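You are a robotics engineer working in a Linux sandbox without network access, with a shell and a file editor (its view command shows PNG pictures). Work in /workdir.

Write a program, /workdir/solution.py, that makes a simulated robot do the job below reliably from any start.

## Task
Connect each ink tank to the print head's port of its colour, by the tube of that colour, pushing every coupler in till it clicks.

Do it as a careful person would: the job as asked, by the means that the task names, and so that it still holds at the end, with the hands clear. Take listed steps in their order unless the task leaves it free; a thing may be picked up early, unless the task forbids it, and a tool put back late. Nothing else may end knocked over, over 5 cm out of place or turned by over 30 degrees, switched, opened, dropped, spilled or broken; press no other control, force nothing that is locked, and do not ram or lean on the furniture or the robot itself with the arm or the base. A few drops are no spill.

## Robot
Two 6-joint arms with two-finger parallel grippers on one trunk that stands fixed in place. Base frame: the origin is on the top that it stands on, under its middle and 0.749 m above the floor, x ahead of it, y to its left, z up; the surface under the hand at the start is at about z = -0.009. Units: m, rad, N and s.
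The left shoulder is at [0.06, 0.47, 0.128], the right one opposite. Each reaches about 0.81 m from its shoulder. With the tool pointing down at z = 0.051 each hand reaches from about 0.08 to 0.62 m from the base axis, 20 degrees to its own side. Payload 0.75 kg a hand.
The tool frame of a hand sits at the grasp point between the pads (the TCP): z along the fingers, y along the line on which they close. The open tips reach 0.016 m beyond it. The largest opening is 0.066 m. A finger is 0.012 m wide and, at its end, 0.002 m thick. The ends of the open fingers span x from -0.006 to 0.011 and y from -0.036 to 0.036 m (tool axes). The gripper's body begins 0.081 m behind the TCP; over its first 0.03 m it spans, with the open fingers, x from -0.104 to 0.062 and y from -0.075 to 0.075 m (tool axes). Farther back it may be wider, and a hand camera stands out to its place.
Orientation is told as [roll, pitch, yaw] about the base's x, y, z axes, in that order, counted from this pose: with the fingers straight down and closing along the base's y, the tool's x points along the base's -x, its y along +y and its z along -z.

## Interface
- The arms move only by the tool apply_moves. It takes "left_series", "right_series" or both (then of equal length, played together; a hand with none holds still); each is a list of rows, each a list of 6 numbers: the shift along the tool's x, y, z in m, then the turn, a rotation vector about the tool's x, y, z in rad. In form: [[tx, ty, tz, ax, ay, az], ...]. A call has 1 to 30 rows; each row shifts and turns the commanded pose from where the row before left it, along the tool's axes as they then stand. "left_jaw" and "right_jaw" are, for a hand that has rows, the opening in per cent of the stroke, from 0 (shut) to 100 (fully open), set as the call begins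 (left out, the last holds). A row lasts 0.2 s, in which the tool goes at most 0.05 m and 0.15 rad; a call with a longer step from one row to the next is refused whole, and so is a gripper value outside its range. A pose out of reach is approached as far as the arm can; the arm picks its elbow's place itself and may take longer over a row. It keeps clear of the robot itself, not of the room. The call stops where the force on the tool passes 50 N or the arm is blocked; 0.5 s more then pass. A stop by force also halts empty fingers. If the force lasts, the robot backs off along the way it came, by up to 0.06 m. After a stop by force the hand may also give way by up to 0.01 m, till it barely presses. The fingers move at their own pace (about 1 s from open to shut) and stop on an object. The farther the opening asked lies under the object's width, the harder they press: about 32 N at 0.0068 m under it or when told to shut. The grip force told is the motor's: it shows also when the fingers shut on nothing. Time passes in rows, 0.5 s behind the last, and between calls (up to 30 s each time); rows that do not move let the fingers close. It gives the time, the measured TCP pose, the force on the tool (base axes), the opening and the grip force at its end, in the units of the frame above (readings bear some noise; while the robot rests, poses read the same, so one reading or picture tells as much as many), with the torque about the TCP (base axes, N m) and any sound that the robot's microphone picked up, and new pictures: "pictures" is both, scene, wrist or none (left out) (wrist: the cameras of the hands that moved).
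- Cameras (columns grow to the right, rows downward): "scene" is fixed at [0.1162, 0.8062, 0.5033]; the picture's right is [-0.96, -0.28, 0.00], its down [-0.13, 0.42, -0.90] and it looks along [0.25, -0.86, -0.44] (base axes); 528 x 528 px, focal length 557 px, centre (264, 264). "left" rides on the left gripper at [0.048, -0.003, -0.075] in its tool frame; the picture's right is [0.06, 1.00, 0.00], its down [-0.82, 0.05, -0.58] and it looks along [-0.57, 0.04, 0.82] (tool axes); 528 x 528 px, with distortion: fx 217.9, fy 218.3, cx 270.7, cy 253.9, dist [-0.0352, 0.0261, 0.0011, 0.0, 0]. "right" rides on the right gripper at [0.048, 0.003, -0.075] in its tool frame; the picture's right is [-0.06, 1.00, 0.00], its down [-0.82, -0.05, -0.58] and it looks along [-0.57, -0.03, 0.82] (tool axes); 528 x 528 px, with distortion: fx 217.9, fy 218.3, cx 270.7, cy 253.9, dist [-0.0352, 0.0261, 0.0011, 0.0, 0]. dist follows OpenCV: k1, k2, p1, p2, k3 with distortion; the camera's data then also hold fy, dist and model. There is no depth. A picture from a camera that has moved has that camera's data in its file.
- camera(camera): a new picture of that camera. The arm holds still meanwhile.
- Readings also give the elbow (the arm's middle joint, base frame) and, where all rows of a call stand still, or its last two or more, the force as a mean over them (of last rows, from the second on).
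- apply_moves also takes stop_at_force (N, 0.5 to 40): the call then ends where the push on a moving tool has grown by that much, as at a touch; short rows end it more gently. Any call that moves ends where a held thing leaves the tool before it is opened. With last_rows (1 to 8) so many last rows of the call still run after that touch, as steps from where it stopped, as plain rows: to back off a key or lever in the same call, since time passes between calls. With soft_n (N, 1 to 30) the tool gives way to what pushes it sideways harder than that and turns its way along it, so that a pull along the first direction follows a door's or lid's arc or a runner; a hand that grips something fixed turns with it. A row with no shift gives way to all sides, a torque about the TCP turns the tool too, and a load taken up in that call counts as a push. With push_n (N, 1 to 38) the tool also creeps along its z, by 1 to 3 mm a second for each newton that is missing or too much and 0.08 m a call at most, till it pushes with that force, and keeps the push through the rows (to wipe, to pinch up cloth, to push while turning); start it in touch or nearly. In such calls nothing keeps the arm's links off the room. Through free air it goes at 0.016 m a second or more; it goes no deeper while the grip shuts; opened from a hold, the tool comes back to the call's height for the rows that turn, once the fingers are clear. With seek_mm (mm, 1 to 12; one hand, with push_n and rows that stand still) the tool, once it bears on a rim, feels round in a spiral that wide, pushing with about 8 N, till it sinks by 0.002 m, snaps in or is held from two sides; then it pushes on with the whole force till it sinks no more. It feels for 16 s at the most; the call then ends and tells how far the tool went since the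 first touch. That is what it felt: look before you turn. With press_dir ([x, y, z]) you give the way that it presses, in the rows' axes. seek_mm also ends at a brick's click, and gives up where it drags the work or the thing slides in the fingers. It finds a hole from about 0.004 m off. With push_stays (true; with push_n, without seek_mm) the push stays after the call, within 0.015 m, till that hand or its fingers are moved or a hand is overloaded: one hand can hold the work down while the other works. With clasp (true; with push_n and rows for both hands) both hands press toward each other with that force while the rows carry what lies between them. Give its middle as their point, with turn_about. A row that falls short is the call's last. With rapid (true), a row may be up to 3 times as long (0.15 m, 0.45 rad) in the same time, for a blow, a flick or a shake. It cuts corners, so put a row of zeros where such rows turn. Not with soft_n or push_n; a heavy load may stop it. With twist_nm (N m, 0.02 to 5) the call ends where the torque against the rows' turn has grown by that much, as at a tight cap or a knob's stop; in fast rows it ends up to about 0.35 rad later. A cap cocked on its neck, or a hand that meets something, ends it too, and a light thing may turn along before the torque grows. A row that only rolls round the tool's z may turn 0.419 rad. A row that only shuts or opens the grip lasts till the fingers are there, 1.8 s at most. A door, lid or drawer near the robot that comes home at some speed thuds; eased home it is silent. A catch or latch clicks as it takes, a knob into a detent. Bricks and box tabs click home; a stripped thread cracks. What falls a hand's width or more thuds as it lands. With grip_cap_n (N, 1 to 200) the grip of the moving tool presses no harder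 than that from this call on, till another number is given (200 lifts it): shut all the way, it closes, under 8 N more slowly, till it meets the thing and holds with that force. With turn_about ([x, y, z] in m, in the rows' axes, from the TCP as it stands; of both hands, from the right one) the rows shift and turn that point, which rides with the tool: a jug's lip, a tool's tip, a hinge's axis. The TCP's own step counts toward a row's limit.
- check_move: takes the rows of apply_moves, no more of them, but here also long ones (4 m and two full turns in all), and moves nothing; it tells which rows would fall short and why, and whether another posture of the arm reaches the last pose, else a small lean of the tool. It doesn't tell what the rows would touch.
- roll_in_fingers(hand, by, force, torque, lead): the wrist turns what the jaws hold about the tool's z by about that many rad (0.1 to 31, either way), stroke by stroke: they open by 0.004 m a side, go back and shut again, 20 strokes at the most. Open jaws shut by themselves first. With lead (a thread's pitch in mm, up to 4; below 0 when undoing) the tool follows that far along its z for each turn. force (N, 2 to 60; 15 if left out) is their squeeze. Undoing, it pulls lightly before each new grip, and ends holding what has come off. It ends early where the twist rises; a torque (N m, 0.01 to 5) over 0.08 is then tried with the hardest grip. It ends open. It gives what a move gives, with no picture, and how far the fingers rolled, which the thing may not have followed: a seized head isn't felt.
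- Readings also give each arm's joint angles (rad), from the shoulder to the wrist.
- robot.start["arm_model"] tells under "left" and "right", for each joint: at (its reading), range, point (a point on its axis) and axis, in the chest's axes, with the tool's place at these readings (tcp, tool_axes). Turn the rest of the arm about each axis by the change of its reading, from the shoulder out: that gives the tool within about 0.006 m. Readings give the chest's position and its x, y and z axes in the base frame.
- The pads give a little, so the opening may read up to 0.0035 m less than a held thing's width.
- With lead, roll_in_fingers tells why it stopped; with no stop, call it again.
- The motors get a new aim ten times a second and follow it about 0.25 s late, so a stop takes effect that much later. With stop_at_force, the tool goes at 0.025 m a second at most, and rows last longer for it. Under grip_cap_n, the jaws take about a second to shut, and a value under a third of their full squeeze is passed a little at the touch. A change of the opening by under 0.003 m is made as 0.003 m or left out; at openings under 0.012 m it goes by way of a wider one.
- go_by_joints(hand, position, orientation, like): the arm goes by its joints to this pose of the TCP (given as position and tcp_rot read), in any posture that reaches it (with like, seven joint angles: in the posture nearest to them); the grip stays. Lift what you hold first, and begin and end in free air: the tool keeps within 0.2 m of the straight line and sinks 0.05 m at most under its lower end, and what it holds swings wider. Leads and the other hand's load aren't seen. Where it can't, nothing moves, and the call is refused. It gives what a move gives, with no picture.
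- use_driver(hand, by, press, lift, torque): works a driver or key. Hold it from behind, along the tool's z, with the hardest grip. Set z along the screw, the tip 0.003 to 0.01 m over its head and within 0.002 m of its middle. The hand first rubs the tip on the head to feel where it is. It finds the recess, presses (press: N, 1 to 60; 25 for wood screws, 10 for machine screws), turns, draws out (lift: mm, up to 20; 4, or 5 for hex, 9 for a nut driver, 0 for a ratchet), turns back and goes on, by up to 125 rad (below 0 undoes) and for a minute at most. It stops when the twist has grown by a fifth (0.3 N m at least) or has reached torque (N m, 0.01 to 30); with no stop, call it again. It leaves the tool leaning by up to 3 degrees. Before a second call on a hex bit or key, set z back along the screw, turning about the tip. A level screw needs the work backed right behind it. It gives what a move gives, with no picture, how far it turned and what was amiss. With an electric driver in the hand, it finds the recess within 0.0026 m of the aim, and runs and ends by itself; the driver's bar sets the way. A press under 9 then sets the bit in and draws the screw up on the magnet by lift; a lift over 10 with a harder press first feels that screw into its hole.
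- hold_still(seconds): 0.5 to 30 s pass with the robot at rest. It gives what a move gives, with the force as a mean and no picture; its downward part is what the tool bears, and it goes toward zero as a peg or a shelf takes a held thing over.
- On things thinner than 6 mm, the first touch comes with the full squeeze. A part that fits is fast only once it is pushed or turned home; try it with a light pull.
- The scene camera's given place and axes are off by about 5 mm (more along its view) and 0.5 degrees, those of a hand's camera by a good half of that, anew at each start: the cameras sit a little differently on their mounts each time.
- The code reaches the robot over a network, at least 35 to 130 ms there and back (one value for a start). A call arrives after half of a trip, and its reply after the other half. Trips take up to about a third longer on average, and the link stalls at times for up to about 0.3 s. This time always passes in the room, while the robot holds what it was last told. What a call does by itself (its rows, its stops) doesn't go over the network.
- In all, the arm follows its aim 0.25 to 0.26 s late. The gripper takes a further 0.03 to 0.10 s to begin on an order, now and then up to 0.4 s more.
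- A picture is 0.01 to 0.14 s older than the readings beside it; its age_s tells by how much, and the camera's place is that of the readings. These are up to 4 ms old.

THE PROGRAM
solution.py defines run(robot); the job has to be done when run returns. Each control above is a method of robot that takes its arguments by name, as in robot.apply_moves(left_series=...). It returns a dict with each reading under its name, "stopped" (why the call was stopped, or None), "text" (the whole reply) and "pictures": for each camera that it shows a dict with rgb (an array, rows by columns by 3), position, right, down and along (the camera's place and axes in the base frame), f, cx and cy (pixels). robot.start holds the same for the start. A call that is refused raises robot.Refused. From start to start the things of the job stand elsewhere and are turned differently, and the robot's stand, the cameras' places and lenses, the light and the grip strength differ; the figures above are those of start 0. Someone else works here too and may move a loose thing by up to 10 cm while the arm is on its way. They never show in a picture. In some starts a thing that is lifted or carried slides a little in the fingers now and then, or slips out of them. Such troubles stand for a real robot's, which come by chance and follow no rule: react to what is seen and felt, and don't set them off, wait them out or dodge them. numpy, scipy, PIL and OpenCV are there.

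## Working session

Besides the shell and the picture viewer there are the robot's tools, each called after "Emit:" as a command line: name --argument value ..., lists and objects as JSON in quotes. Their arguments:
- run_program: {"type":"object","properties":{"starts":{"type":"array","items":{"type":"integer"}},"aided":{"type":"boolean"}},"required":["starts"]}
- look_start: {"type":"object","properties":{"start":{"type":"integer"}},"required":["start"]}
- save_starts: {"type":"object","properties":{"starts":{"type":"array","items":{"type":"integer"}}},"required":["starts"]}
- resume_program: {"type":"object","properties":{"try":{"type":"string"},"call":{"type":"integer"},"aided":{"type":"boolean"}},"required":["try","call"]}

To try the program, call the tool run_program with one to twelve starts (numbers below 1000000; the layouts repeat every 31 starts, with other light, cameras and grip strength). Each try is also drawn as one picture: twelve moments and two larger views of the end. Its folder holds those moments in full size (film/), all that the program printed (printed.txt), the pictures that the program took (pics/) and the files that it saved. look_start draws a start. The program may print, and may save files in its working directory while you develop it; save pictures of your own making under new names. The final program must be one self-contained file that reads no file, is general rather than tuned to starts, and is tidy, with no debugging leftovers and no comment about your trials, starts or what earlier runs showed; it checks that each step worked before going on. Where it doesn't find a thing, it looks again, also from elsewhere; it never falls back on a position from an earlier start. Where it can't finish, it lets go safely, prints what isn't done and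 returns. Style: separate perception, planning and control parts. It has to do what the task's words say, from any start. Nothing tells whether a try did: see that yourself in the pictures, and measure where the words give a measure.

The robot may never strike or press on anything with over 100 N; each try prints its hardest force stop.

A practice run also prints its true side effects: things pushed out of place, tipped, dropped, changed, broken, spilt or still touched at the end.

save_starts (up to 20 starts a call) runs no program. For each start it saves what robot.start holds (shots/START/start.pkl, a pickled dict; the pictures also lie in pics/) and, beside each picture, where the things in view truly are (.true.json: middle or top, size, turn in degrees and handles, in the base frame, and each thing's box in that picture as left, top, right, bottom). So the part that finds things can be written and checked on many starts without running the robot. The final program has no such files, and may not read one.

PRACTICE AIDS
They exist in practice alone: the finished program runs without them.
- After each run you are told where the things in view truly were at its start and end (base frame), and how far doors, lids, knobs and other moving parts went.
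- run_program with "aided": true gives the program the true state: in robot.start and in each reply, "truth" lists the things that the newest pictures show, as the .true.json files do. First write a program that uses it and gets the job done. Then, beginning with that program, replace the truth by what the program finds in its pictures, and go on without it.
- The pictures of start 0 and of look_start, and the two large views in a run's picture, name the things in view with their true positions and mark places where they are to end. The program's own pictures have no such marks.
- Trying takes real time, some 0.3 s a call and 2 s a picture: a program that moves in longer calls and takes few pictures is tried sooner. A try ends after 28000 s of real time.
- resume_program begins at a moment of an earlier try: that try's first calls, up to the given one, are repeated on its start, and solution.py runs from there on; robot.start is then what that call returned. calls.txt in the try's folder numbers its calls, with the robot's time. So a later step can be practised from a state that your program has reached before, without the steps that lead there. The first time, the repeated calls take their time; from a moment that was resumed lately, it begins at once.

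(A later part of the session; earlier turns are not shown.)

View /workdir/view/m.png

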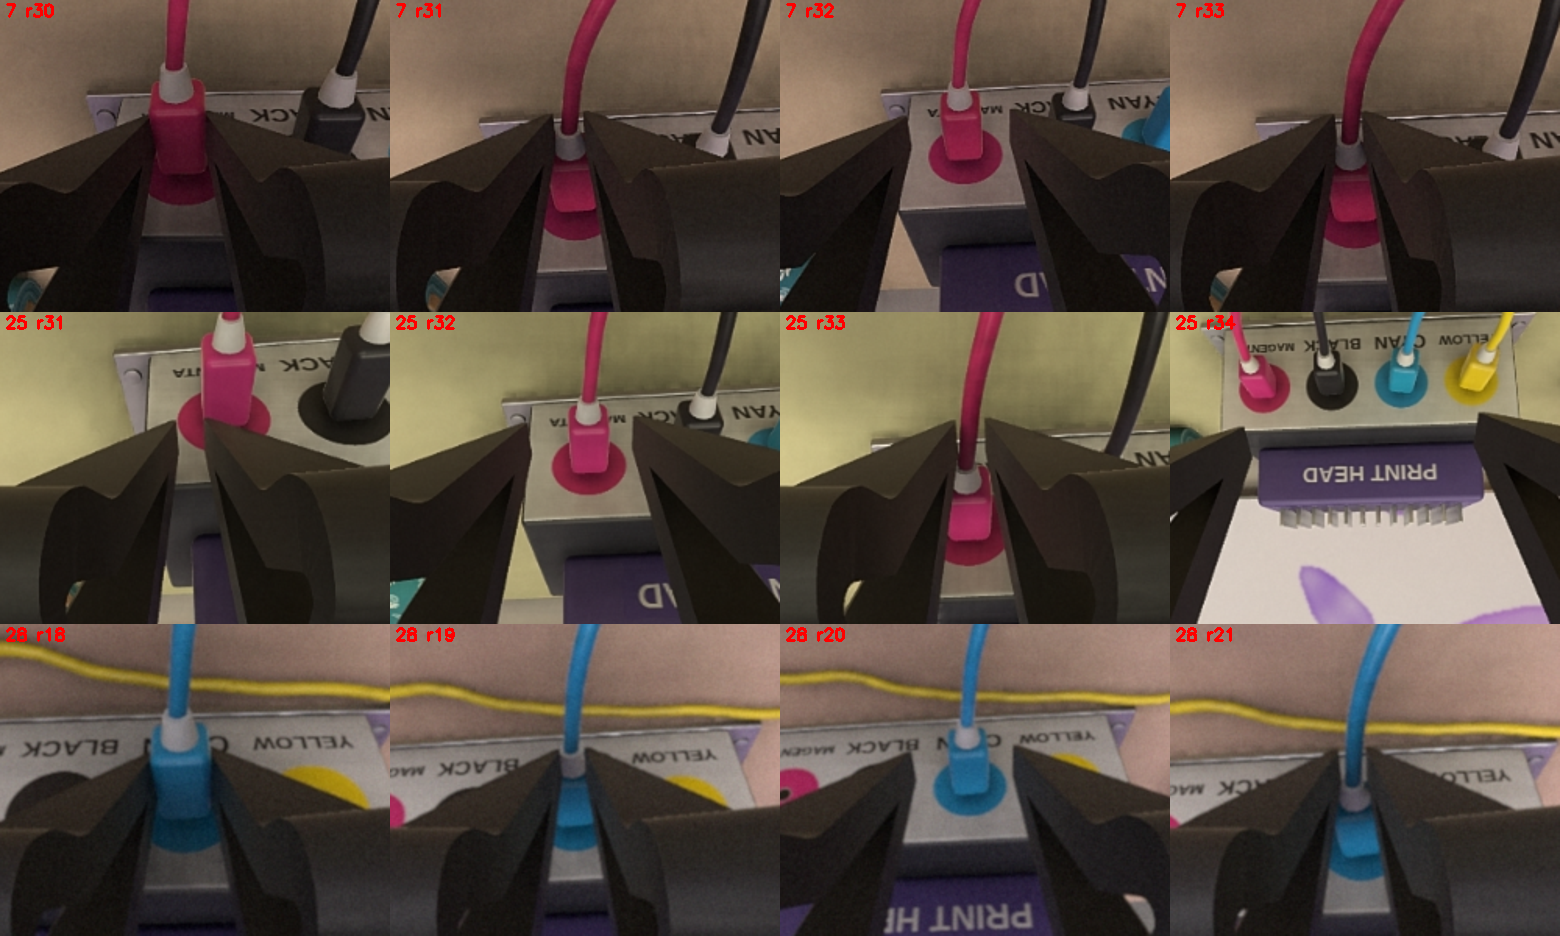

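```bash
cd /workdir && wc -l src/*.py && cat src/00_head.py src/10_geometry.py
```

```text
   36 src/00_head.py
  147 src/10_geometry.py
  482 src/20_perception.py
  120 src/30_calibration.py
  325 src/40_planning.py
  203 src/50_control.py
  468 src/60_job.py
 1781 total
"""Connects every ink tank to the print head's port of the same colour.

The arms first calibrate themselves on what their hand cameras see. Then each
coupler is picked up, measured in the fingers, steered to its port by sight and
pushed in till it clicks.

Parts: geometry, perception, calibration, planning, control, and the job itself.
Lengths are in m, angles in rad, forces in N, and poses are 4 x 4 matrices.
"""
import itertools
from collections import Counter
from dataclasses import dataclass

import cv2
import numpy as np
from scipy.optimize import least_squares
from scipy.spatial.transform import Rotation

INKS = ("cyan", "magenta", "yellow", "black")
SIDES = {"left": 1.0, "right": -1.0}
DEG = np.pi / 180
UP = np.array([0.0, 0.0, 1.0])
FULL_GAP = 0.066
PAD_GIVE = 0.0003

# Shapes at nominal size. A coupler's frame lies in the middle of its body with x
# along the nose; a port's frame lies in its mouth with x pointing inward.
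BODY_HALF = np.array([0.0137, 0.0077, 0.0077])
BODY_ROUNDING = 0.002
NOSE_LENGTH = 0.014
NOSE_RADIUS = 0.0027
COLLAR_LENGTH = 0.008
COLLAR_RADIUS = 0.005
DISC_RADIUS = 0.0168
TUBE_WIDTH = 0.006
TUBE_REACH = 0.48


# ------------------------------------------------------------------ geometry

def other_side(side):
    return "right" if side == "left" else "left"


def turn(vector):
    """Rotation matrix of a rotation vector."""
    return cv2.Rodrigues(np.asarray(vector, float))[0]


def turn_vector(rotation):
    return Rotation.from_matrix(rotation).as_rotvec()


def pose(position=(0, 0, 0), rotation=np.eye(3)):
    matrix = np.eye(4)
    matrix[:3, :3], matrix[:3, 3] = rotation, position
    return matrix


def level_pose(position, heading):
    return pose(position, turn(UP * heading))


def heading_of(frame):
    return np.arctan2(frame[1, 0], frame[0, 0])


def inverse(frame):
    return pose(-frame[:3, :3].T @ frame[:3, 3], frame[:3, :3].T)


def carry(frame, points):
    """Takes points from a frame's axes to its parent's."""
    return np.asarray(points, float) @ frame[:3, :3].T + frame[:3, 3]


def shifted(frame, shift):
    return pose(frame[:3, 3] + shift, frame[:3, :3])


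def nudged(frame, step):
    """The frame after a shift and a turn along its own axes."""
    return frame @ pose(step[:3], turn(step[3:6]))


def step_between(start, end):
    relative = inverse(start) @ end
    return np.r_[relative[:3, 3], turn_vector(relative[:3, :3])]


def unit(vectors):
    return vectors / np.maximum(np.linalg.norm(vectors, axis=-1, keepdims=True), 1e-12)


def wrapped(angle):
    return (angle + np.pi) % (2 * np.pi) - np.pi


def hand_rotation(heading=0.0, tilt=0.0, lean=0.0):
    """Fingers down, tilted toward the heading and then leaned about it."""
    return turn(UP * heading) @ turn([lean, 0, 0]) @ turn([0, -tilt, 0]) @ np.diag([-1.0, 1.0, -1.0])


def read_pose(reply, side):
    rotation = Rotation.from_euler("xyz", reply[side + "_tcp_rot"]).as_matrix()
    return pose(reply[side + "_position"], rotation @ hand_rotation())


class ArmModel:
    """An arm's kinematics, both as its motors read them and as they truly are.

    `errors` holds the calibration: six joint offsets, the shift of the arm's
    foot, and the shift and turn of the camera on its mount.
    """

    JOINTS = [0, 1, 3, 4, 5, 6]

    def __init__(self, start, side):
        model = start["arm_model"][side]
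        chest = np.array(start["chest position"])
        self.side = side
        self.home = np.array(model["at"])[self.JOINTS]
        self.limits = np.array(model["range"])[self.JOINTS]
        self.points = np.array(model["point"])[self.JOINTS] + chest
        self.axes = unit(np.array(model["axis"])[self.JOINTS])
        self.twists = np.zeros((6, 4, 4))
        self.twists[:, :3, :3] = np.cross(np.eye(3), self.axes[:, None])
        self.twists[:, :3, 3] = np.cross(self.points, self.axes)
        axes = Rotation.from_matrix(np.array(model["tool_axes"]).T).as_matrix()
        self.tool = pose(np.array(model["tcp"]) + chest, axes)
        picture = start["pictures"][side]
        axes = Rotation.from_matrix(np.array([picture[k] for k in ("right", "down", "along")]).T)
        self.mount = inverse(read_pose(start, side)) @ pose(picture["position"], axes.as_matrix())
        self.errors = np.zeros(15)

    def links(self, joints):
        """How each link has moved from the home posture, for one posture or many."""
        angles = (joints - self.home).T[..., None, None]
        moves = [np.eye(4) + np.sin(angle) * twist + (1 - np.cos(angle)) * squared
                 for angle, twist, squared in zip(angles, self.twists, self.twists @ self.twists)]
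        return np.array(list(itertools.accumulate(moves, np.matmul)))

    def joint_places(self, links):
        return np.einsum("nij,nj->ni", links[:, :3, :3], self.points) + links[:, :3, 3]

    def read_tool(self, joints):
        return self.links(joints)[-1] @ self.tool

    def true_tool(self, joints):
        return pose(self.errors[6:9]) @ self.read_tool(joints + self.errors[:6])

    def camera(self, joints):
        return self.true_tool(joints) @ nudged(self.mount, self.errors[9:15])

    def jacobian(self, joints):
        """The tool's pose as read, and its shift and turn for each joint's turn."""
        links = self.links(joints)
        tool = links[-1] @ self.tool
        axes = np.einsum("nij,nj->ni", links[:, :3, :3], self.axes)
        return tool, np.vstack([np.cross(axes, tool[:3, 3] - self.joint_places(links)).T, axes.T])

    def joints_read_as(self, goal, near):
        """Joint angles close to `near` at which the tool reads as `goal`, or None."""
        joints = np.array(near, float)
        for _ in range(25):
            tool, jacobian = self.jacobian(joints)
            miss = np.r_[goal[:3, 3] - tool[:3, 3], turn_vector(goal[:3, :3] @ tool[:3, :3].T)]
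            if np.abs(miss).max() < 1e-5:
                return joints
            step = np.linalg.solve(jacobian.T @ jacobian + 1e-6 * np.eye(6), jacobian.T @ miss)
            joints += step * min(1.0, 0.4 / np.abs(step).max())
        return None

    def joints_for(self, goal, near):
        """Joint angles close to `near` at which the tool truly is at `goal`, or None."""
        joints = self.joints_read_as(shifted(goal, -self.errors[6:9]), near + self.errors[:6])
        return None if joints is None else joints - self.errors[:6]

    def joints_in(self, reply):
        """A reply's joint angles, refined by its more finely told tool pose."""
        coarse = np.array(reply[self.side + "_joint angles"])[self.JOINTS]
        fine = self.joints_read_as(read_pose(reply, self.side), coarse)
        return coarse if fine is None or np.abs(fine - coarse).max() > 0.02 else fine
```

```bash
cd /workdir && cat src/60_job.py | head -420
```

```text
# ----------------------------------------------------------------------- job

# Poses as x, y, z, heading and tilt (degrees) for the left hand; mirrored for the right.
PARKING = (0.3, 0.47, 0.24, 0, 0)
PANEL_SEARCH = ((0.24, 0.21, 0.22, -7, 40), (0.25, 0.1, 0.24, -10, 34), (0.26, 0.32, 0.24, 5, 34),
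                (0.24, 0.18, 0.22, 0, 48), (0.22, 0.25, 0.26, 0, 25))
TABLE_SEARCH = ((0.27, 0.14, 0.19, -80, 10), (0.27, 0.3, 0.19, -90, 5), (0.2, 0.25, 0.19, 0, -10),
                (0.24, 0.2, 0.19, 80, 0), (0.28, 0.36, 0.2, 110, 5), (0.31, 0.46, 0.21, 80, 15),
                (0.31, 0.32, 0.22, 0, 18))
# Views of a panel as angle (degrees), distance and place along it.
PANEL_VIEWS = ((0, 0.16, 0), (-35, 0.13, 0), (15, 0.1, 0), (0, 0.025, 0.05), (-10, 0.025, -0.05))
# Where the nose is aimed, across and up from the middle of the port, try by try.
AIMS = ((0, 0.001), (0, 0.0015), (0, -0.0015), (0.002, 0.001), (-0.002, 0.001))
SEATED = 0.004


def mirrored(side, x, y, z, heading, tilt):
    return pose([x, SIDES[side] * y, z], hand_rotation(SIDES[side] * heading * DEG, tilt * DEG))


def mate(end):
    """The other end of the same tube."""
    return other_side(end[0]), end[1]


class Job:
    """Keeps track of the eight tube ends, each named by its side and ink."""

    def __init__(self, robot):
        self.robot = robot
        self.arms = {side: Arm(robot, side) for side in SIDES}
        self.survey = Survey([arm.model for arm in self.arms.values()])
        self.loose = {}
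        self.stuck = set()
        self.unlatched = set()
        self.plugged = set()
        self.setbacks = Counter()
        self.failed_grips = []

    # What is known

    def open_ends(self):
        return [end for end in itertools.product(SIDES, INKS) if end not in self.plugged]

    def station(self, side):
        return max(self.survey.stations, key=lambda station: SIDES[side] * station.shape[1])

    def port(self, end):
        return self.station(end[0]).port(end[1])

    def hanging_line(self, end):
        return hanging_line(self.port(end), self.port(mate(end)))

    def planner(self, side):
        room = Room(self.survey, [self.port(end) for end in self.plugged | self.unlatched])
        return Planner(self.arms[side].model, room, self.survey.table)

    def couplers_in(self, view, ink, doubt):
        room = self.planner("left").room
        return find_couplers(view, ink, self.survey.rest_height, self.survey.scale, doubt,
                             lambda places: (places[:, 0] > -0.04) & room.in_sight(view.camera[:3, 3], places))

    def note_couplers(self, views):
        """Updates where the loose ends lie; gives those that were seen."""
        middle = np.mean([self.station(side).shape[1] for side in SIDES])
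        best = {}
        for view, ink in itertools.product(views, INKS):
            sides = [side for side in SIDES if (side, ink) not in self.plugged]
            for fit in self.couplers_in(view, ink, 0.002) if sides else ():
                end = max(sides, key=lambda side: SIDES[side] * (fit.frame[1, 3] - middle)), ink
                known = end in self.loose and np.linalg.norm(self.loose[end][:3, 3] - fit.frame[:3, 3]) < 0.03
                merit = fit.merit - np.linalg.norm(view.local(fit.frame[:3, 3]))
                if (known or fit.merit > 0.8 or end not in self.loose) and merit > best.get(end, (-1,))[0]:
                    best[end] = merit, resting_pose(view, fit, self.survey.rest_height)
        self.loose.update({end: frame for end, (_, frame) in best.items()})
        log("    saw", " ".join("%s%s(%d,%d,%d,%d|%.2f)" % (e[0][0], e[1][0], *mm(f[:3, 3] - UP * self.survey.rest_height), dg(heading_of(f)), m) for e, (m, f) in sorted(best.items())))  # dev
        return set(best)

    # Moving about

    def go(self, side, goal, gap=None, held=None):
        arm = self.arms[side]
        for _ in range(2):
            path = None if goal is None else self.planner(side).route(arm.joints, goal, max(arm.gap, gap or 0), held)
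            if path is None:
                log("    no route", side, None if goal is None else mm(goal[:3, 3]))  # dev
                return False
            if arm.follow(path, gap):
                return True
            if held is not None:
                break
        return False

    def look_from(self, side, goal):
        return self.arms[side].look() if self.go(side, goal, FULL_GAP) else None

    def park(self, side):
        goal = mirrored(side, *PARKING)
        if np.linalg.norm(self.arms[side].tool[:3, 3] - goal[:3, 3]) > 0.03:
            self.go(side, goal)

    def make_way_for(self, side):
        self.park(other_side(side))

    # Looking

    def look_over_table(self, side, offset=(0, 0, 0)):
        self.make_way_for(side)
        views = [self.look_from(side, shifted(mirrored(side, *entry), offset)) for entry in TABLE_SEARCH]
        return [view for view in views if view]

    def look_at_panel(self, side):
        """Looks till both rows of ports are known, and then at this side's from all round."""
        self.make_way_for(side)
        sign, views = SIDES[side], []
        search, close = list(PANEL_SEARCH), list(PANEL_VIEWS)
        while close:
            if views and len(self.survey.stations) == 2:
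                angle, distance, aside = close.pop(0)
                goal = self.planner(side).panel_vantage(self.station(side).frame, sign * angle * DEG, distance, sign * aside)
            elif search:
                goal = mirrored(side, *search.pop(0))
            else:
                return None
            view = self.look_from(side, goal)
            if view:
                views.append(view)
                self.survey.add_discs(view, find_discs(view))
                self.survey.solve()
        return views

    def survey_table(self):
        """Finds the stations and the loose ends, and calibrates the arms on them; tells whether it could."""
        surveys = {}
        for side in 2 * list(SIDES):
            tag("panel")  # dev
            views = None if side in surveys else self.look_at_panel(side)
            tag("table")  # dev
            if views:
                surveys[side] = views + self.look_over_table(side)
        views = sum(surveys.values(), [])
        for doubt in (0.01, 0.003):
            if len(surveys) < 2 or len(self.survey.stations) < 2:
                return False
            self.survey.forget_sightings()
            for view in views:
                view.place()
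                self.survey.add_discs(view, find_discs(view))
            for view, ink in itertools.product(views, INKS):
                for fit in self.couplers_in(view, ink, doubt):
                    if fit.support > 0.85 and fit.merit > 0.85:
                        self.survey.add_coupler(view, ink, fit.frame[:3, 3])
            self.survey.solve()
        for view in views:
            view.place()
        log_survey(self.survey)  # dev
        self.note_couplers(views)
        return True

    def find_again(self, end):
        """Looks where an end last lay, and farther round if it is gone; gives the view."""
        side = end[0]
        for attempt in range(3):
            if end not in self.loose or attempt == 2:
                self.loose.pop(end, None)
                shift = 0.03 * (self.setbacks[end] % 3 - 1)
                if end not in self.note_couplers(self.look_over_table(side, (shift, shift, 0))):
                    return None
            goal = self.planner(side).table_vantage(self.loose[end][:3, 3], attempt + self.setbacks[end])
            view = self.look_from(side, goal)
            if view and end in self.note_couplers([view]):
                return view
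        return None

    def inspect(self, first_side):
        """Looks at both panels and takes back every end that is not seated in its port."""
        gaps = {}
        tag("inspect")  # dev
        for side in (first_side, other_side(first_side)):
            self.make_way_for(side)
            for angle in (0, -20, 20):
                ends = [end for end in self.plugged if end[0] == side and gaps.get(end, np.inf) > SEATED]
                goal = self.planner(side).panel_vantage(self.station(side).frame, angle * DEG, 0.1)
                view = self.look_from(side, goal) if ends else None
                for end in ends if view else ():
                    gap = seating_gap(view, end[1], self.port(end), self.survey.scale)
                    gaps[end] = min(gap, gaps.get(end, np.inf))
        popped = sum(arm.sounds.pop("pop", 0) for arm in self.arms.values())
        for rank, end in enumerate(sorted(gaps, key=gaps.get, reverse=True)):
            if gaps[end] > SEATED or rank < popped:
                self.plugged.remove(end)
                self.unlatched.add(end)

    # Working

    def in_the_way(self, end):
        """For the other tubes' loose ends, how much this end would hinder taking them once it is plugged."""
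        line = self.hanging_line(end)
        return {other: overhang(line, frame[:3, 3]) for other, frame in self.loose.items() if other[1] != end[1]}

    def cost(self, end):
        """Ends go from the panels backward, first those that neither cover nor drag another."""
        def from_panel(which):
            return -carry(inverse(self.port(which)), self.loose[which][:3, 3])[0] if which in self.loose else 0.3

        if end in self.unlatched:
            return -1.0
        cost = 0.6 * sum(self.in_the_way(end).values()) + 0.1 * from_panel(end) + 0.1 * max(self.setbacks[end] - 1, 0)
        if mate(end) not in self.plugged:
            cost += 0.05 + (from_panel(end) + from_panel(mate(end))) / 2
        if mate(end) in self.loose:
            cost += 0.5 * max(np.linalg.norm((self.port(end) - self.loose[mate(end)])[:3, 3]) - TUBE_REACH, 0)
        return cost

    def spots_for(self, end, frame, view, least_move=0.0):
        anchor = self.port(mate(end))[:3, 3] if mate(end) in self.plugged | self.unlatched else None
        lines = [self.hanging_line((end[0], ink)) for ink in INKS if ink != end[1]]
        return self.planner(end[0]).handy_spots(frame, lambda points: view.clutter(points, end[1]), lines, anchor, least_move)

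    def choose_grip(self, end, frame, grips):
        """The first grip that has not failed there before and that the arm can get to."""
        arm, planner = self.arms[end[0]], self.planner(end[0])
        failed = [grip for grip, place in self.failed_grips if np.linalg.norm(place - frame[:3, 3]) < 0.015]
        for grip in itertools.islice((grip for grip in grips if grip not in failed), 60):
            path = planner.route(arm.joints, grip.tool(frame), grip.gap)
            if path is not None and arm.allows(path):
                log("    grip", dg(grip.tilt), dg(grip.lean), grip.backward, "clear", mm(planner.clearance(grip.tool(frame))))  # dev
                if abs(arm.gap - grip.gap) > 0.003:
                    arm.set_gap(grip.gap)
                return grip
        log("    no grip")  # dev
        return None

    def hover_over(self, end, spots, port):
        """Brings the hand over an end, ready to take it; gives the grip and the view from there, or None."""
        side = end[0]
        planner = self.planner(side)
        for _ in range(3):
            coupler = self.loose[end]
            grip = self.choose_grip(end, coupler, planner.grips(coupler, spots, port, self.survey.scale))
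            if grip is None:
                self.stuck.add(end)
                return None
            view = self.arms[side].look() if self.go(side, grip.tool(coupler, HOVER)) else None
            if view is None or end not in self.note_couplers([view]):
                self.failed_grips.append((grip, coupler[:3, 3]))
                return None
            moved = step_between(coupler, self.loose[end])
            if np.linalg.norm(moved[:3]) < 0.02 and abs(moved[5]) < 0.4 and planner.can_take(grip, self.loose[end], -0.001):
                return grip, view
        return None

    def check_hold(self, end, held):
        """The held coupler's pose by a new picture, or None if it is not held well; and the view."""
        arm = self.arms[end[0]]
        view = arm.look()
        measured = measure_held(view, end[1], held, self.survey.scale) if arm.gap > 0.011 else None
        return (None if measured is None or is_covered(view, end[1], measured, self.survey.scale) else measured), view

    def set_down(self, side, held, spots):
        """Lays a held coupler on a handy spot, or else where the hand is."""
        arm = self.arms[side]
        tag("down")  # dev
        if arm.gap < 0.003:
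            arm.set_gap(GRIP_GAP)
            return
        goal = self.planner(side).spot_for(arm.tool, held, spots)
        log("    set down", None if goal is None else (mm((goal @ held)[:3, 3]), dg(heading_of(goal @ held))))  # dev
        if goal is None or not self.go(side, shifted(goal, UP * 0.02), held=held):
            lowest = carry(arm.tool, hand_points(GRIP_GAP, held))[:, 2].min()
            goal = shifted(arm.tool, UP * (self.survey.table + 0.004 - lowest))
        arm.lay_down(goal)

    def let_go(self):
        """Frees both hands: on the spot at a panel, elsewhere by laying down what they hold."""
        for side, arm in self.arms.items():
            if arm.gap < GRIP_GAP - 0.003:
                if self.planner(side).clearance(arm.tool) > 0.03:
                    self.set_down(side, None, [])
                else:
                    arm.set_gap(GRIP_GAP)
                    arm.rise(HOVER)

    def plug(self, end, taken):
        """Carries a held coupler to its port and pushes it in; tells whether it was left there."""
        side, ink = end
        arm, planner, scale = self.arms[side], self.planner(side), self.survey.scale
        port = planner.port_roll(self.port(end), taken, scale)
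        if port is None or not self.go(side, tool_at_port(port, taken, scale, -STANDOFF), held=taken):
            return False
        correction = np.zeros(3)
        for aim in AIMS:
            held, view = self.check_hold(end, taken)
            port = None if held is None else planner.port_roll(self.port(end), held, scale)
            if port is None:
                return False
            disc = fit_disc(view, ink, port, self.station(side).shape[5], [2e-4, 0.003, 0.003, 1e-4, 1e-4, 1e-4],
                            (6, 3, 2), held)
            log("    disc", sd(step_between(self.port(end), disc.frame)), disc.seen, "%.2f %.2f" % (disc.support, disc.error), mm(correction))  # dev
            mouth = (disc.frame if disc.support > 0.7 and disc.seen >= 10 else port) @ pose(correction + [0, *aim])
            nose = nose_of(held, scale)
            arm.approach(mouth, nose)
            if arm.push(mouth, nose, most=36):
                self.plugged.add(end)
                arm.leave_port(mouth)
                return True
            depth = arm.nose_in(mouth, nose)[0]
            if depth > 0.006 and seating_gap(arm.look(), ink, port, scale, held=True) < 0.008:
                arm.set_gap(arm.gap + 0.006)
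                self.push_from_behind(end)
                return True
            if depth < 0.002:
                # A nose that meets the panel early is farther from the camera than it seemed, so lower too.
                correction += np.clip(depth, -0.003, 0.002) * np.array([1, 0, -0.7])
            arm.draw_out(mouth, nose)
        return False

    def pusher(self, end):
        """The port's frame and the nose in the tool's axes, for a push on the back of a coupler."""
        for tilt in (22, 30, 14):
            held = held_by_collar(tilt * DEG, self.survey.scale)
            port = self.planner(end[0]).port_roll(self.port(end), held, self.survey.scale)
            if port is not None:
                break
        return self.port(end) if port is None else port, nose_of(held, self.survey.scale)

    def push_from_behind(self, end):
        """Pushes home a coupler that sits in its port, with the fingers round its collar, where they cannot slide."""
        arm = self.arms[end[0]]
        mouth, nose = self.pusher(end)
        log("    behind", dg(step_between(self.port(end), mouth)[3]))  # dev
        for depth in (0.001, 0.0):
            arm.move_nose(mouth, nose, depth)
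        arm.set_gap(COLLAR_GAP)
        arm.move_nose(mouth, nose, 0.006, free=False)
        (self.plugged if arm.push(mouth, nose, most=45) else self.unlatched).add(end)
        arm.look()  # dev
        arm.leave_port(mouth)

    def latch(self, end):
        """Goes back to a coupler that was left in its port without a click."""
        side, ink = end
        self.make_way_for(side)
        self.unlatched.remove(end)
        mouth, nose = self.pusher(end)
        tag("latch")  # dev
        if self.go(side, mouth @ pose([0, 0, 0.03]) @ inverse(nose), GRIP_GAP + 0.006):
            if seating_gap(self.arms[side].look(), ink, self.port(end), self.survey.scale) < NOSE_LENGTH:
                self.push_from_behind(end)

    def work_on(self, end, port):
        """Takes an end to its port, if one is given and can be reached, or else to where it is easier to take."""
        side = end[0]
        arm, scale = self.arms[side], self.survey.scale
        self.make_way_for(side)
        tag("find")  # dev
        view = self.find_again(end)
        if view is None:
            self.stuck.add(end)
            return
        spots = self.spots_for(end, self.loose[end], view, 0.03)
        tag("hover")  # dev
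        ready = self.hover_over(end, spots, port)
        if ready is None:
            return
        tag("take")  # dev
        (grip, view), coupler = ready, self.loose[end]
        crowded = any(other[1] != end[1] and is_beside(view, other[1], coupler) for other in self.plugged)
        if crowded: log("    crowded")  # dev
        taken = arm.take(grip, coupler, 2 * scale * BODY_HALF[1], crowded)
        if taken is None:
            self.failed_grips.append((grip, coupler[:3, 3]))
            return
        held, _ = self.check_hold(end, taken)
        tag("plug")  # dev
        sound = held is not None and port is not None and grip.can_plug
        if sound and self.planner(side).can_plug(arm.tool, held, port, scale) and self.plug(end, taken):
            del self.loose[end]
            return
        self.set_down(side, taken if held is None else held, spots)
        self.loose[end] = level_pose([*arm.tool[:2, 3], self.survey.rest_height], heading_of(arm.tool @ taken))
        if crowded:
            # A tube that was dragged along clings to the pad till it is slack again.
            self.go(side, grip.tool(coupler, HOVER))

    def tug(self, end):
        """Moves an end that cannot be found or taken, by its tube."""
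        side, ink = end
        arm, planner = self.arms[side], self.planner(side)
        self.stuck.remove(end)
        tag("tug")  # dev
        views = self.look_over_table(side)
        if end not in self.loose and end in self.note_couplers(views):
            return
        tip = self.loose[end][:3, 3] if end in self.loose else np.array([0.25, SIDES[side], 0])
        pieces = find_tube(views, ink, self.survey.table + TUBE_WIDTH / 2,
                           lambda view, places: planner.room.in_sight(view.camera[:3, 3], places))
        pieces.sort(key=lambda piece: abs(np.linalg.norm(piece[:3, 3] - tip) - 0.07))
        log("    tug", len(pieces))  # dev
        for piece in pieces[::8][:20]:
            toward = np.dot(piece[:3, 0], tip - piece[:3, 3]) > 0
            piece = level_pose([*piece[:2, 3], self.survey.rest_height - 0.001], heading_of(piece) + np.pi * (not toward))
            view = min(views, key=lambda view: np.linalg.norm(view.project(piece[:3, 3]) - view.centre * [1, 0.5]))
            spots = self.spots_for(end, piece, view, 0.07)
            grip = self.choose_grip(end, piece, planner.tube_grips(piece, spots))
            if grip is not None and self.go(side, grip.tool(piece, HOVER)):
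                log("    piece", mm(piece[:3, 3]), dg(heading_of(piece))); arm.look()  # dev
                self.failed_grips.append((grip, piece[:3, 3]))
                held = arm.take(grip, piece, self.survey.scale * TUBE_WIDTH)
                if held is not None:
                    self.set_down(side, held, spots)
                    self.loose.pop(end, None)
                return

    def step(self, end):
        """Does whatever brings an end nearer to being connected."""
        blockers = [other for other, share in self.in_the_way(end).items() if share > 0.5 and self.setbacks[other] < 4]
        if end in self.unlatched:
```

```bash
cd /workdir && sed -n 420,470p src/60_job.py; cat src/50_control.py
```

```text
        if end in self.unlatched:
            self.latch(end)
        elif end in self.stuck:
            self.tug(end)
        elif blockers:
            end = blockers[0]
            log("    aside", end)  # dev
            self.work_on(end, None)
        else:
            self.work_on(end, self.port(end))
        if end not in self.plugged:
            self.setbacks[end] += 1
            if self.setbacks[end] % 5 == 0 and end not in self.unlatched:
                self.stuck.add(end)

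    def connect(self):
        if not self.survey_table():
            return
        for _ in range(60):
            ends = [end for end in self.open_ends() if self.setbacks[end] < 12]
            if not ends:
                return
            end = min(ends, key=self.cost)
            log("==", end, "t %.0f" % max(a.reply["t"] for a in self.arms.values()), "views", _NV["left"], _NV["right"])  # dev
            try:
                self.step(end)
            except self.robot.Refused:
                log("    refused")  # dev
                self.setbacks[end] += 1
                self.let_go()
            if not self.open_ends() or any(arm.sounds["pop"] for arm in self.arms.values()):
                self.inspect(end[0])

    def finish(self):
        """Tells what is left undone, lets go and takes the hands away."""
        for side, ink in self.open_ends():
            print(f"Not done: the {ink} tube is not connected to the {'tank' if side == 'left' else 'print head'}.")
        self.let_go()
        for side in SIDES:
            self.park(side)


def run(robot):
    job = Job(robot)
    try:
        job.connect()
    finally:
        dump(robot, stations=[(s.order, s.shape) for s in job.survey.stations], general=job.survey.general, plugged=job.plugged)  # dev
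        job.finish()


# ------------------------------------------------------------------- control

STIFFNESS = np.array([86.0, 180.0, 230.0, 21.0, 76.0, 20.0])
FRICTION_BAND = np.array([0.002, 0.014, 0.008, 0.003, 0.002, 0.001])


class Arm:
    """Moves one arm along true poses and keeps its latest readings.

    The joints are soft and stick, so the aim that the motors are given has to
    run ahead of where they are, by `lead`, which is at most the friction band.
    """

    def __init__(self, robot, side):
        self.robot, self.side = robot, side
        self.model = ArmModel(robot.start, side)
        self.lead = np.zeros(6)
        self.sounds = Counter()
        self._take(robot.start)

    def _take(self, reply):
        self.reply = reply
        self.joints = self.model.joints_in(reply)
        self.gap = reply[self.side + "_finger_gap"]
        self.force = np.array(reply[self.side + "_wrist_force"])
        heard = " ".join(line for line in reply["text"].splitlines() if line.startswith("heard"))
        self.sounds.update(sound for sound in ("snap", "pop") if sound in heard)

    @property
    def tool(self):
        return self.model.true_tool(self.joints)

    def look(self):
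        picture = self.robot.camera(camera=self.side)["pictures"][self.side]
        record_view(self, picture)  # dev
        return View(self.model, picture, self.joints, self.gap)

    def _rows(self, aims):
        frames = self.model.read_tool(np.vstack([self.joints + self.lead, aims]))
        return np.array([step_between(a, b) for a, b in zip(frames, frames[1:])])

    def _within_row_limits(self, aims):
        rows = self._rows(aims)
        counts = 1 + np.maximum(np.linalg.norm(rows[:, :3], axis=1) // 0.048, np.linalg.norm(rows[:, 3:], axis=1) // 0.145)
        return np.vstack([np.linspace(before, aim, int(count) + 1)[1:]
                          for before, aim, count in zip([self.joints + self.lead, *aims], aims, counts)])

    def allows(self, path):
        """Asks the robot whether it could follow a path without meeting itself."""
        picks = np.linspace(0, len(path) - 1, min(len(path), 30)).round().astype(int)
        reply = self.robot.check_move(**{self.side + "_series": self._rows(np.array(path)[picks]).tolist()})
        if "short" in reply["text"] or not _NV.get("chk"): _NV["chk"] = 1; log("    check:", reply["text"][:300])  # dev
        return "short by" not in reply["text"]

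    def play(self, aims, gap=None, **options):
        """Gives the motors one aim for each row; tells whether all were played."""
        if gap is not None:
            options[self.side + "_jaw"] = float(np.clip(100 * gap / FULL_GAP, 0, 100))
        aims = self._within_row_limits(aims)
        for first in range(0, len(aims), 30):
            part = aims[first:first + 30]
            self._take(self.robot.apply_moves(**{self.side + "_series": self._rows(part).tolist()}, **options))
            self.lead = part[-1] - self.joints
            record_move(self)  # dev
            if self.reply["stopped"] or "out of reach" in self.reply["text"]:
                self.lead = np.zeros(6)
                return False
        return True

    def follow(self, path, gap=None, free=True):
        """Follows joint angles, leading each joint by its friction.

        In `free` air any miss is put down to drift of the aim, so the next move makes up for it.
        """
        aims, reached, lead = [], self.joints, self.lead
        for joints in path:
            moves = np.abs(joints - reached) > 0.001
            lead = np.where(moves, FRICTION_BAND * np.sign(joints - reached), lead)
            reached = np.where(moves, joints, reached)
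            aims.append(reached + lead)
        done = self.play(np.array(aims + aims[-1:]), gap)
        if done and free:
            self.lead = lead
        return done

    def travel(self, goal, pace=0.02, free=True):
        """Goes to a true pose in a straight line."""
        path = tool_line(self.model, self.joints, goal, pace)
        return path is not None and self.follow(path, free=free)

    def settle(self, goal, pace, tolerance):
        """Goes to a true pose and corrects what is left over."""
        for _ in range(3):
            self.travel(goal, pace)
            if np.linalg.norm(self.tool[:3, 3] - goal[:3, 3]) < tolerance:
                return True
        return False

    def set_gap(self, gap):
        self.play([self.joints + self.lead], gap)
        self.lead = np.clip(self.lead, -FRICTION_BAND, FRICTION_BAND)

    def rise(self, height):
        """Draws the fingers up in their own plane."""
        sideways = self.tool[:3, 1]
        self.travel(shifted(self.tool, height * unit(UP - sideways * sideways[2])), 0.012)

    def take(self, grip, coupler, width, crowded=False):
        """Picks up a lying coupler from above it; gives its pose in the tool's axes, or None.

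        In a `crowded` place the fingers come down shut and part the hanging tubes as they open.
        Where they catch a lying tube too, they take the coupler again above that tube.
        """
        if crowded:
            self.set_gap(0.0)
            self.travel(grip.tool(coupler, 0.018), 0.008)
            self.set_gap(grip.gap)
        self.settle(grip.tool(coupler, 0.018), 0.01, 0.0015)
        held = None
        for rise in (0.0, TUBE_WIDTH):
            goal = grip.tool(coupler, rise)
            self.travel(goal, 0.006, free=False)
            log("    down", sd(step_between(goal, self.tool)), self.force)  # dev
            if self.tool[2, 3] - goal[2, 3] + rise > 0.01:
                break
            self.set_gap(0.0)
            log("    gap", mm(self.gap - width), self.reply[self.side + "_gripper_force"])  # dev
            if width - 0.0015 < self.gap < 1.28 * width:
                held = grip.held(self.tool, coupler)
                break
            too_wide = self.gap > width
            self.set_gap(grip.gap + 0.004)
            if not too_wide:
                break
        self.rise(HOVER)
        return held

    def lay_down(self, goal):
        self.travel(goal, 0.008, free=False)
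        self.set_gap(GRIP_GAP + 0.004)
        self.rise(HOVER)

    def nose_in(self, mouth, nose):
        """Where a held nose's tip is, in a port's axes."""
        return carry(inverse(mouth), (self.tool @ nose)[:3, 3])

    def move_nose(self, mouth, nose, depth, free=True):
        return self.travel(mouth @ pose([depth, 0, 0]) @ inverse(nose), 0.004 if free else 0.0025, free)

    def press(self, mouth, nose, ahead, forces):
        """Aims a held nose a little `ahead` along a port's axis and adds a force to each row.

        The arm is far softer sideways than along its reach, so a plain push would
        go askew. Each joint is wound up by just what the force asks of it instead.
        """
        aim = mouth @ pose(self.nose_in(mouth, nose) + [ahead, 0, 0])
        joints = self.model.joints_for(aim @ inverse(nose), self.joints)
        if joints is None:
            return False
        tool, jacobian = self.model.jacobian(joints + self.model.errors[:6])
        axis = mouth[:3, 0]
        advance = np.linalg.solve(jacobian, np.r_[np.sign(ahead) * axis, 0, 0, 0])
        winding = np.r_[axis, np.cross(tool[:3, :3] @ nose[:3, 3], axis)] @ jacobian / STIFFNESS
        done = self.play(joints + FRICTION_BAND * np.clip(advance / 0.3, -1, 1) + np.outer(forces, winding))
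        log("    press", forces[-1], sd(step_between(mouth, self.tool @ nose)), np.round(-self.force @ mouth[:3, :3]), self.sounds["snap"])  # dev
        return done

    def approach(self, mouth, nose):
        """Brings a held nose up to a port in stages, each of which corrects the last."""
        for depth in (-0.014, -0.009, -0.006, 0.001):
            self.move_nose(mouth, nose, depth, free=depth < 0)
        log("    touch", mm(self.nose_in(mouth, nose)))  # dev

    def push(self, mouth, nose, most):
        """Pushes harder step by step and then eases off; tells whether it clicked.

        It gives up where the nose stands on the panel or the fingers slide.
        """
        clicks = self.sounds["snap"]
        entered = min(self.nose_in(mouth, nose)[0] + 0.002, 0.0025)
        force = 7
        pressing = self.press(mouth, nose, 0.002, [1, 2, 4, 6, force, force])
        while pressing and self.sounds["snap"] == clicks and max(1.5 * force, np.linalg.norm(self.force)) < most:
            depth, *aside = self.nose_in(mouth, nose)
            if not entered < depth < NOSE_LENGTH + 0.003 or np.linalg.norm(aside) > 0.005:
                break
            force += 2
            pressing = self.press(mouth, nose, 0.0015, [force - 1, force, force])
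        self.press(mouth, nose, 0.0, np.linspace(force, 0, 2 + force // 2)[1:] if pressing else [0])
        return self.sounds["snap"] > clicks

    def draw_out(self, mouth, nose):
        for force in range(1, 12):
            if self.nose_in(mouth, nose)[0] < 0.003:
                break
            self.press(mouth, nose, -0.002, [-force, -force])
        self.move_nose(mouth, nose, -STANDOFF)

    def leave_port(self, mouth):
        self.set_gap(GRIP_GAP + 0.002)
        self.travel(shifted(self.tool, mouth[:3, :3] @ [-0.006, 0, 0.03]), 0.006)
```

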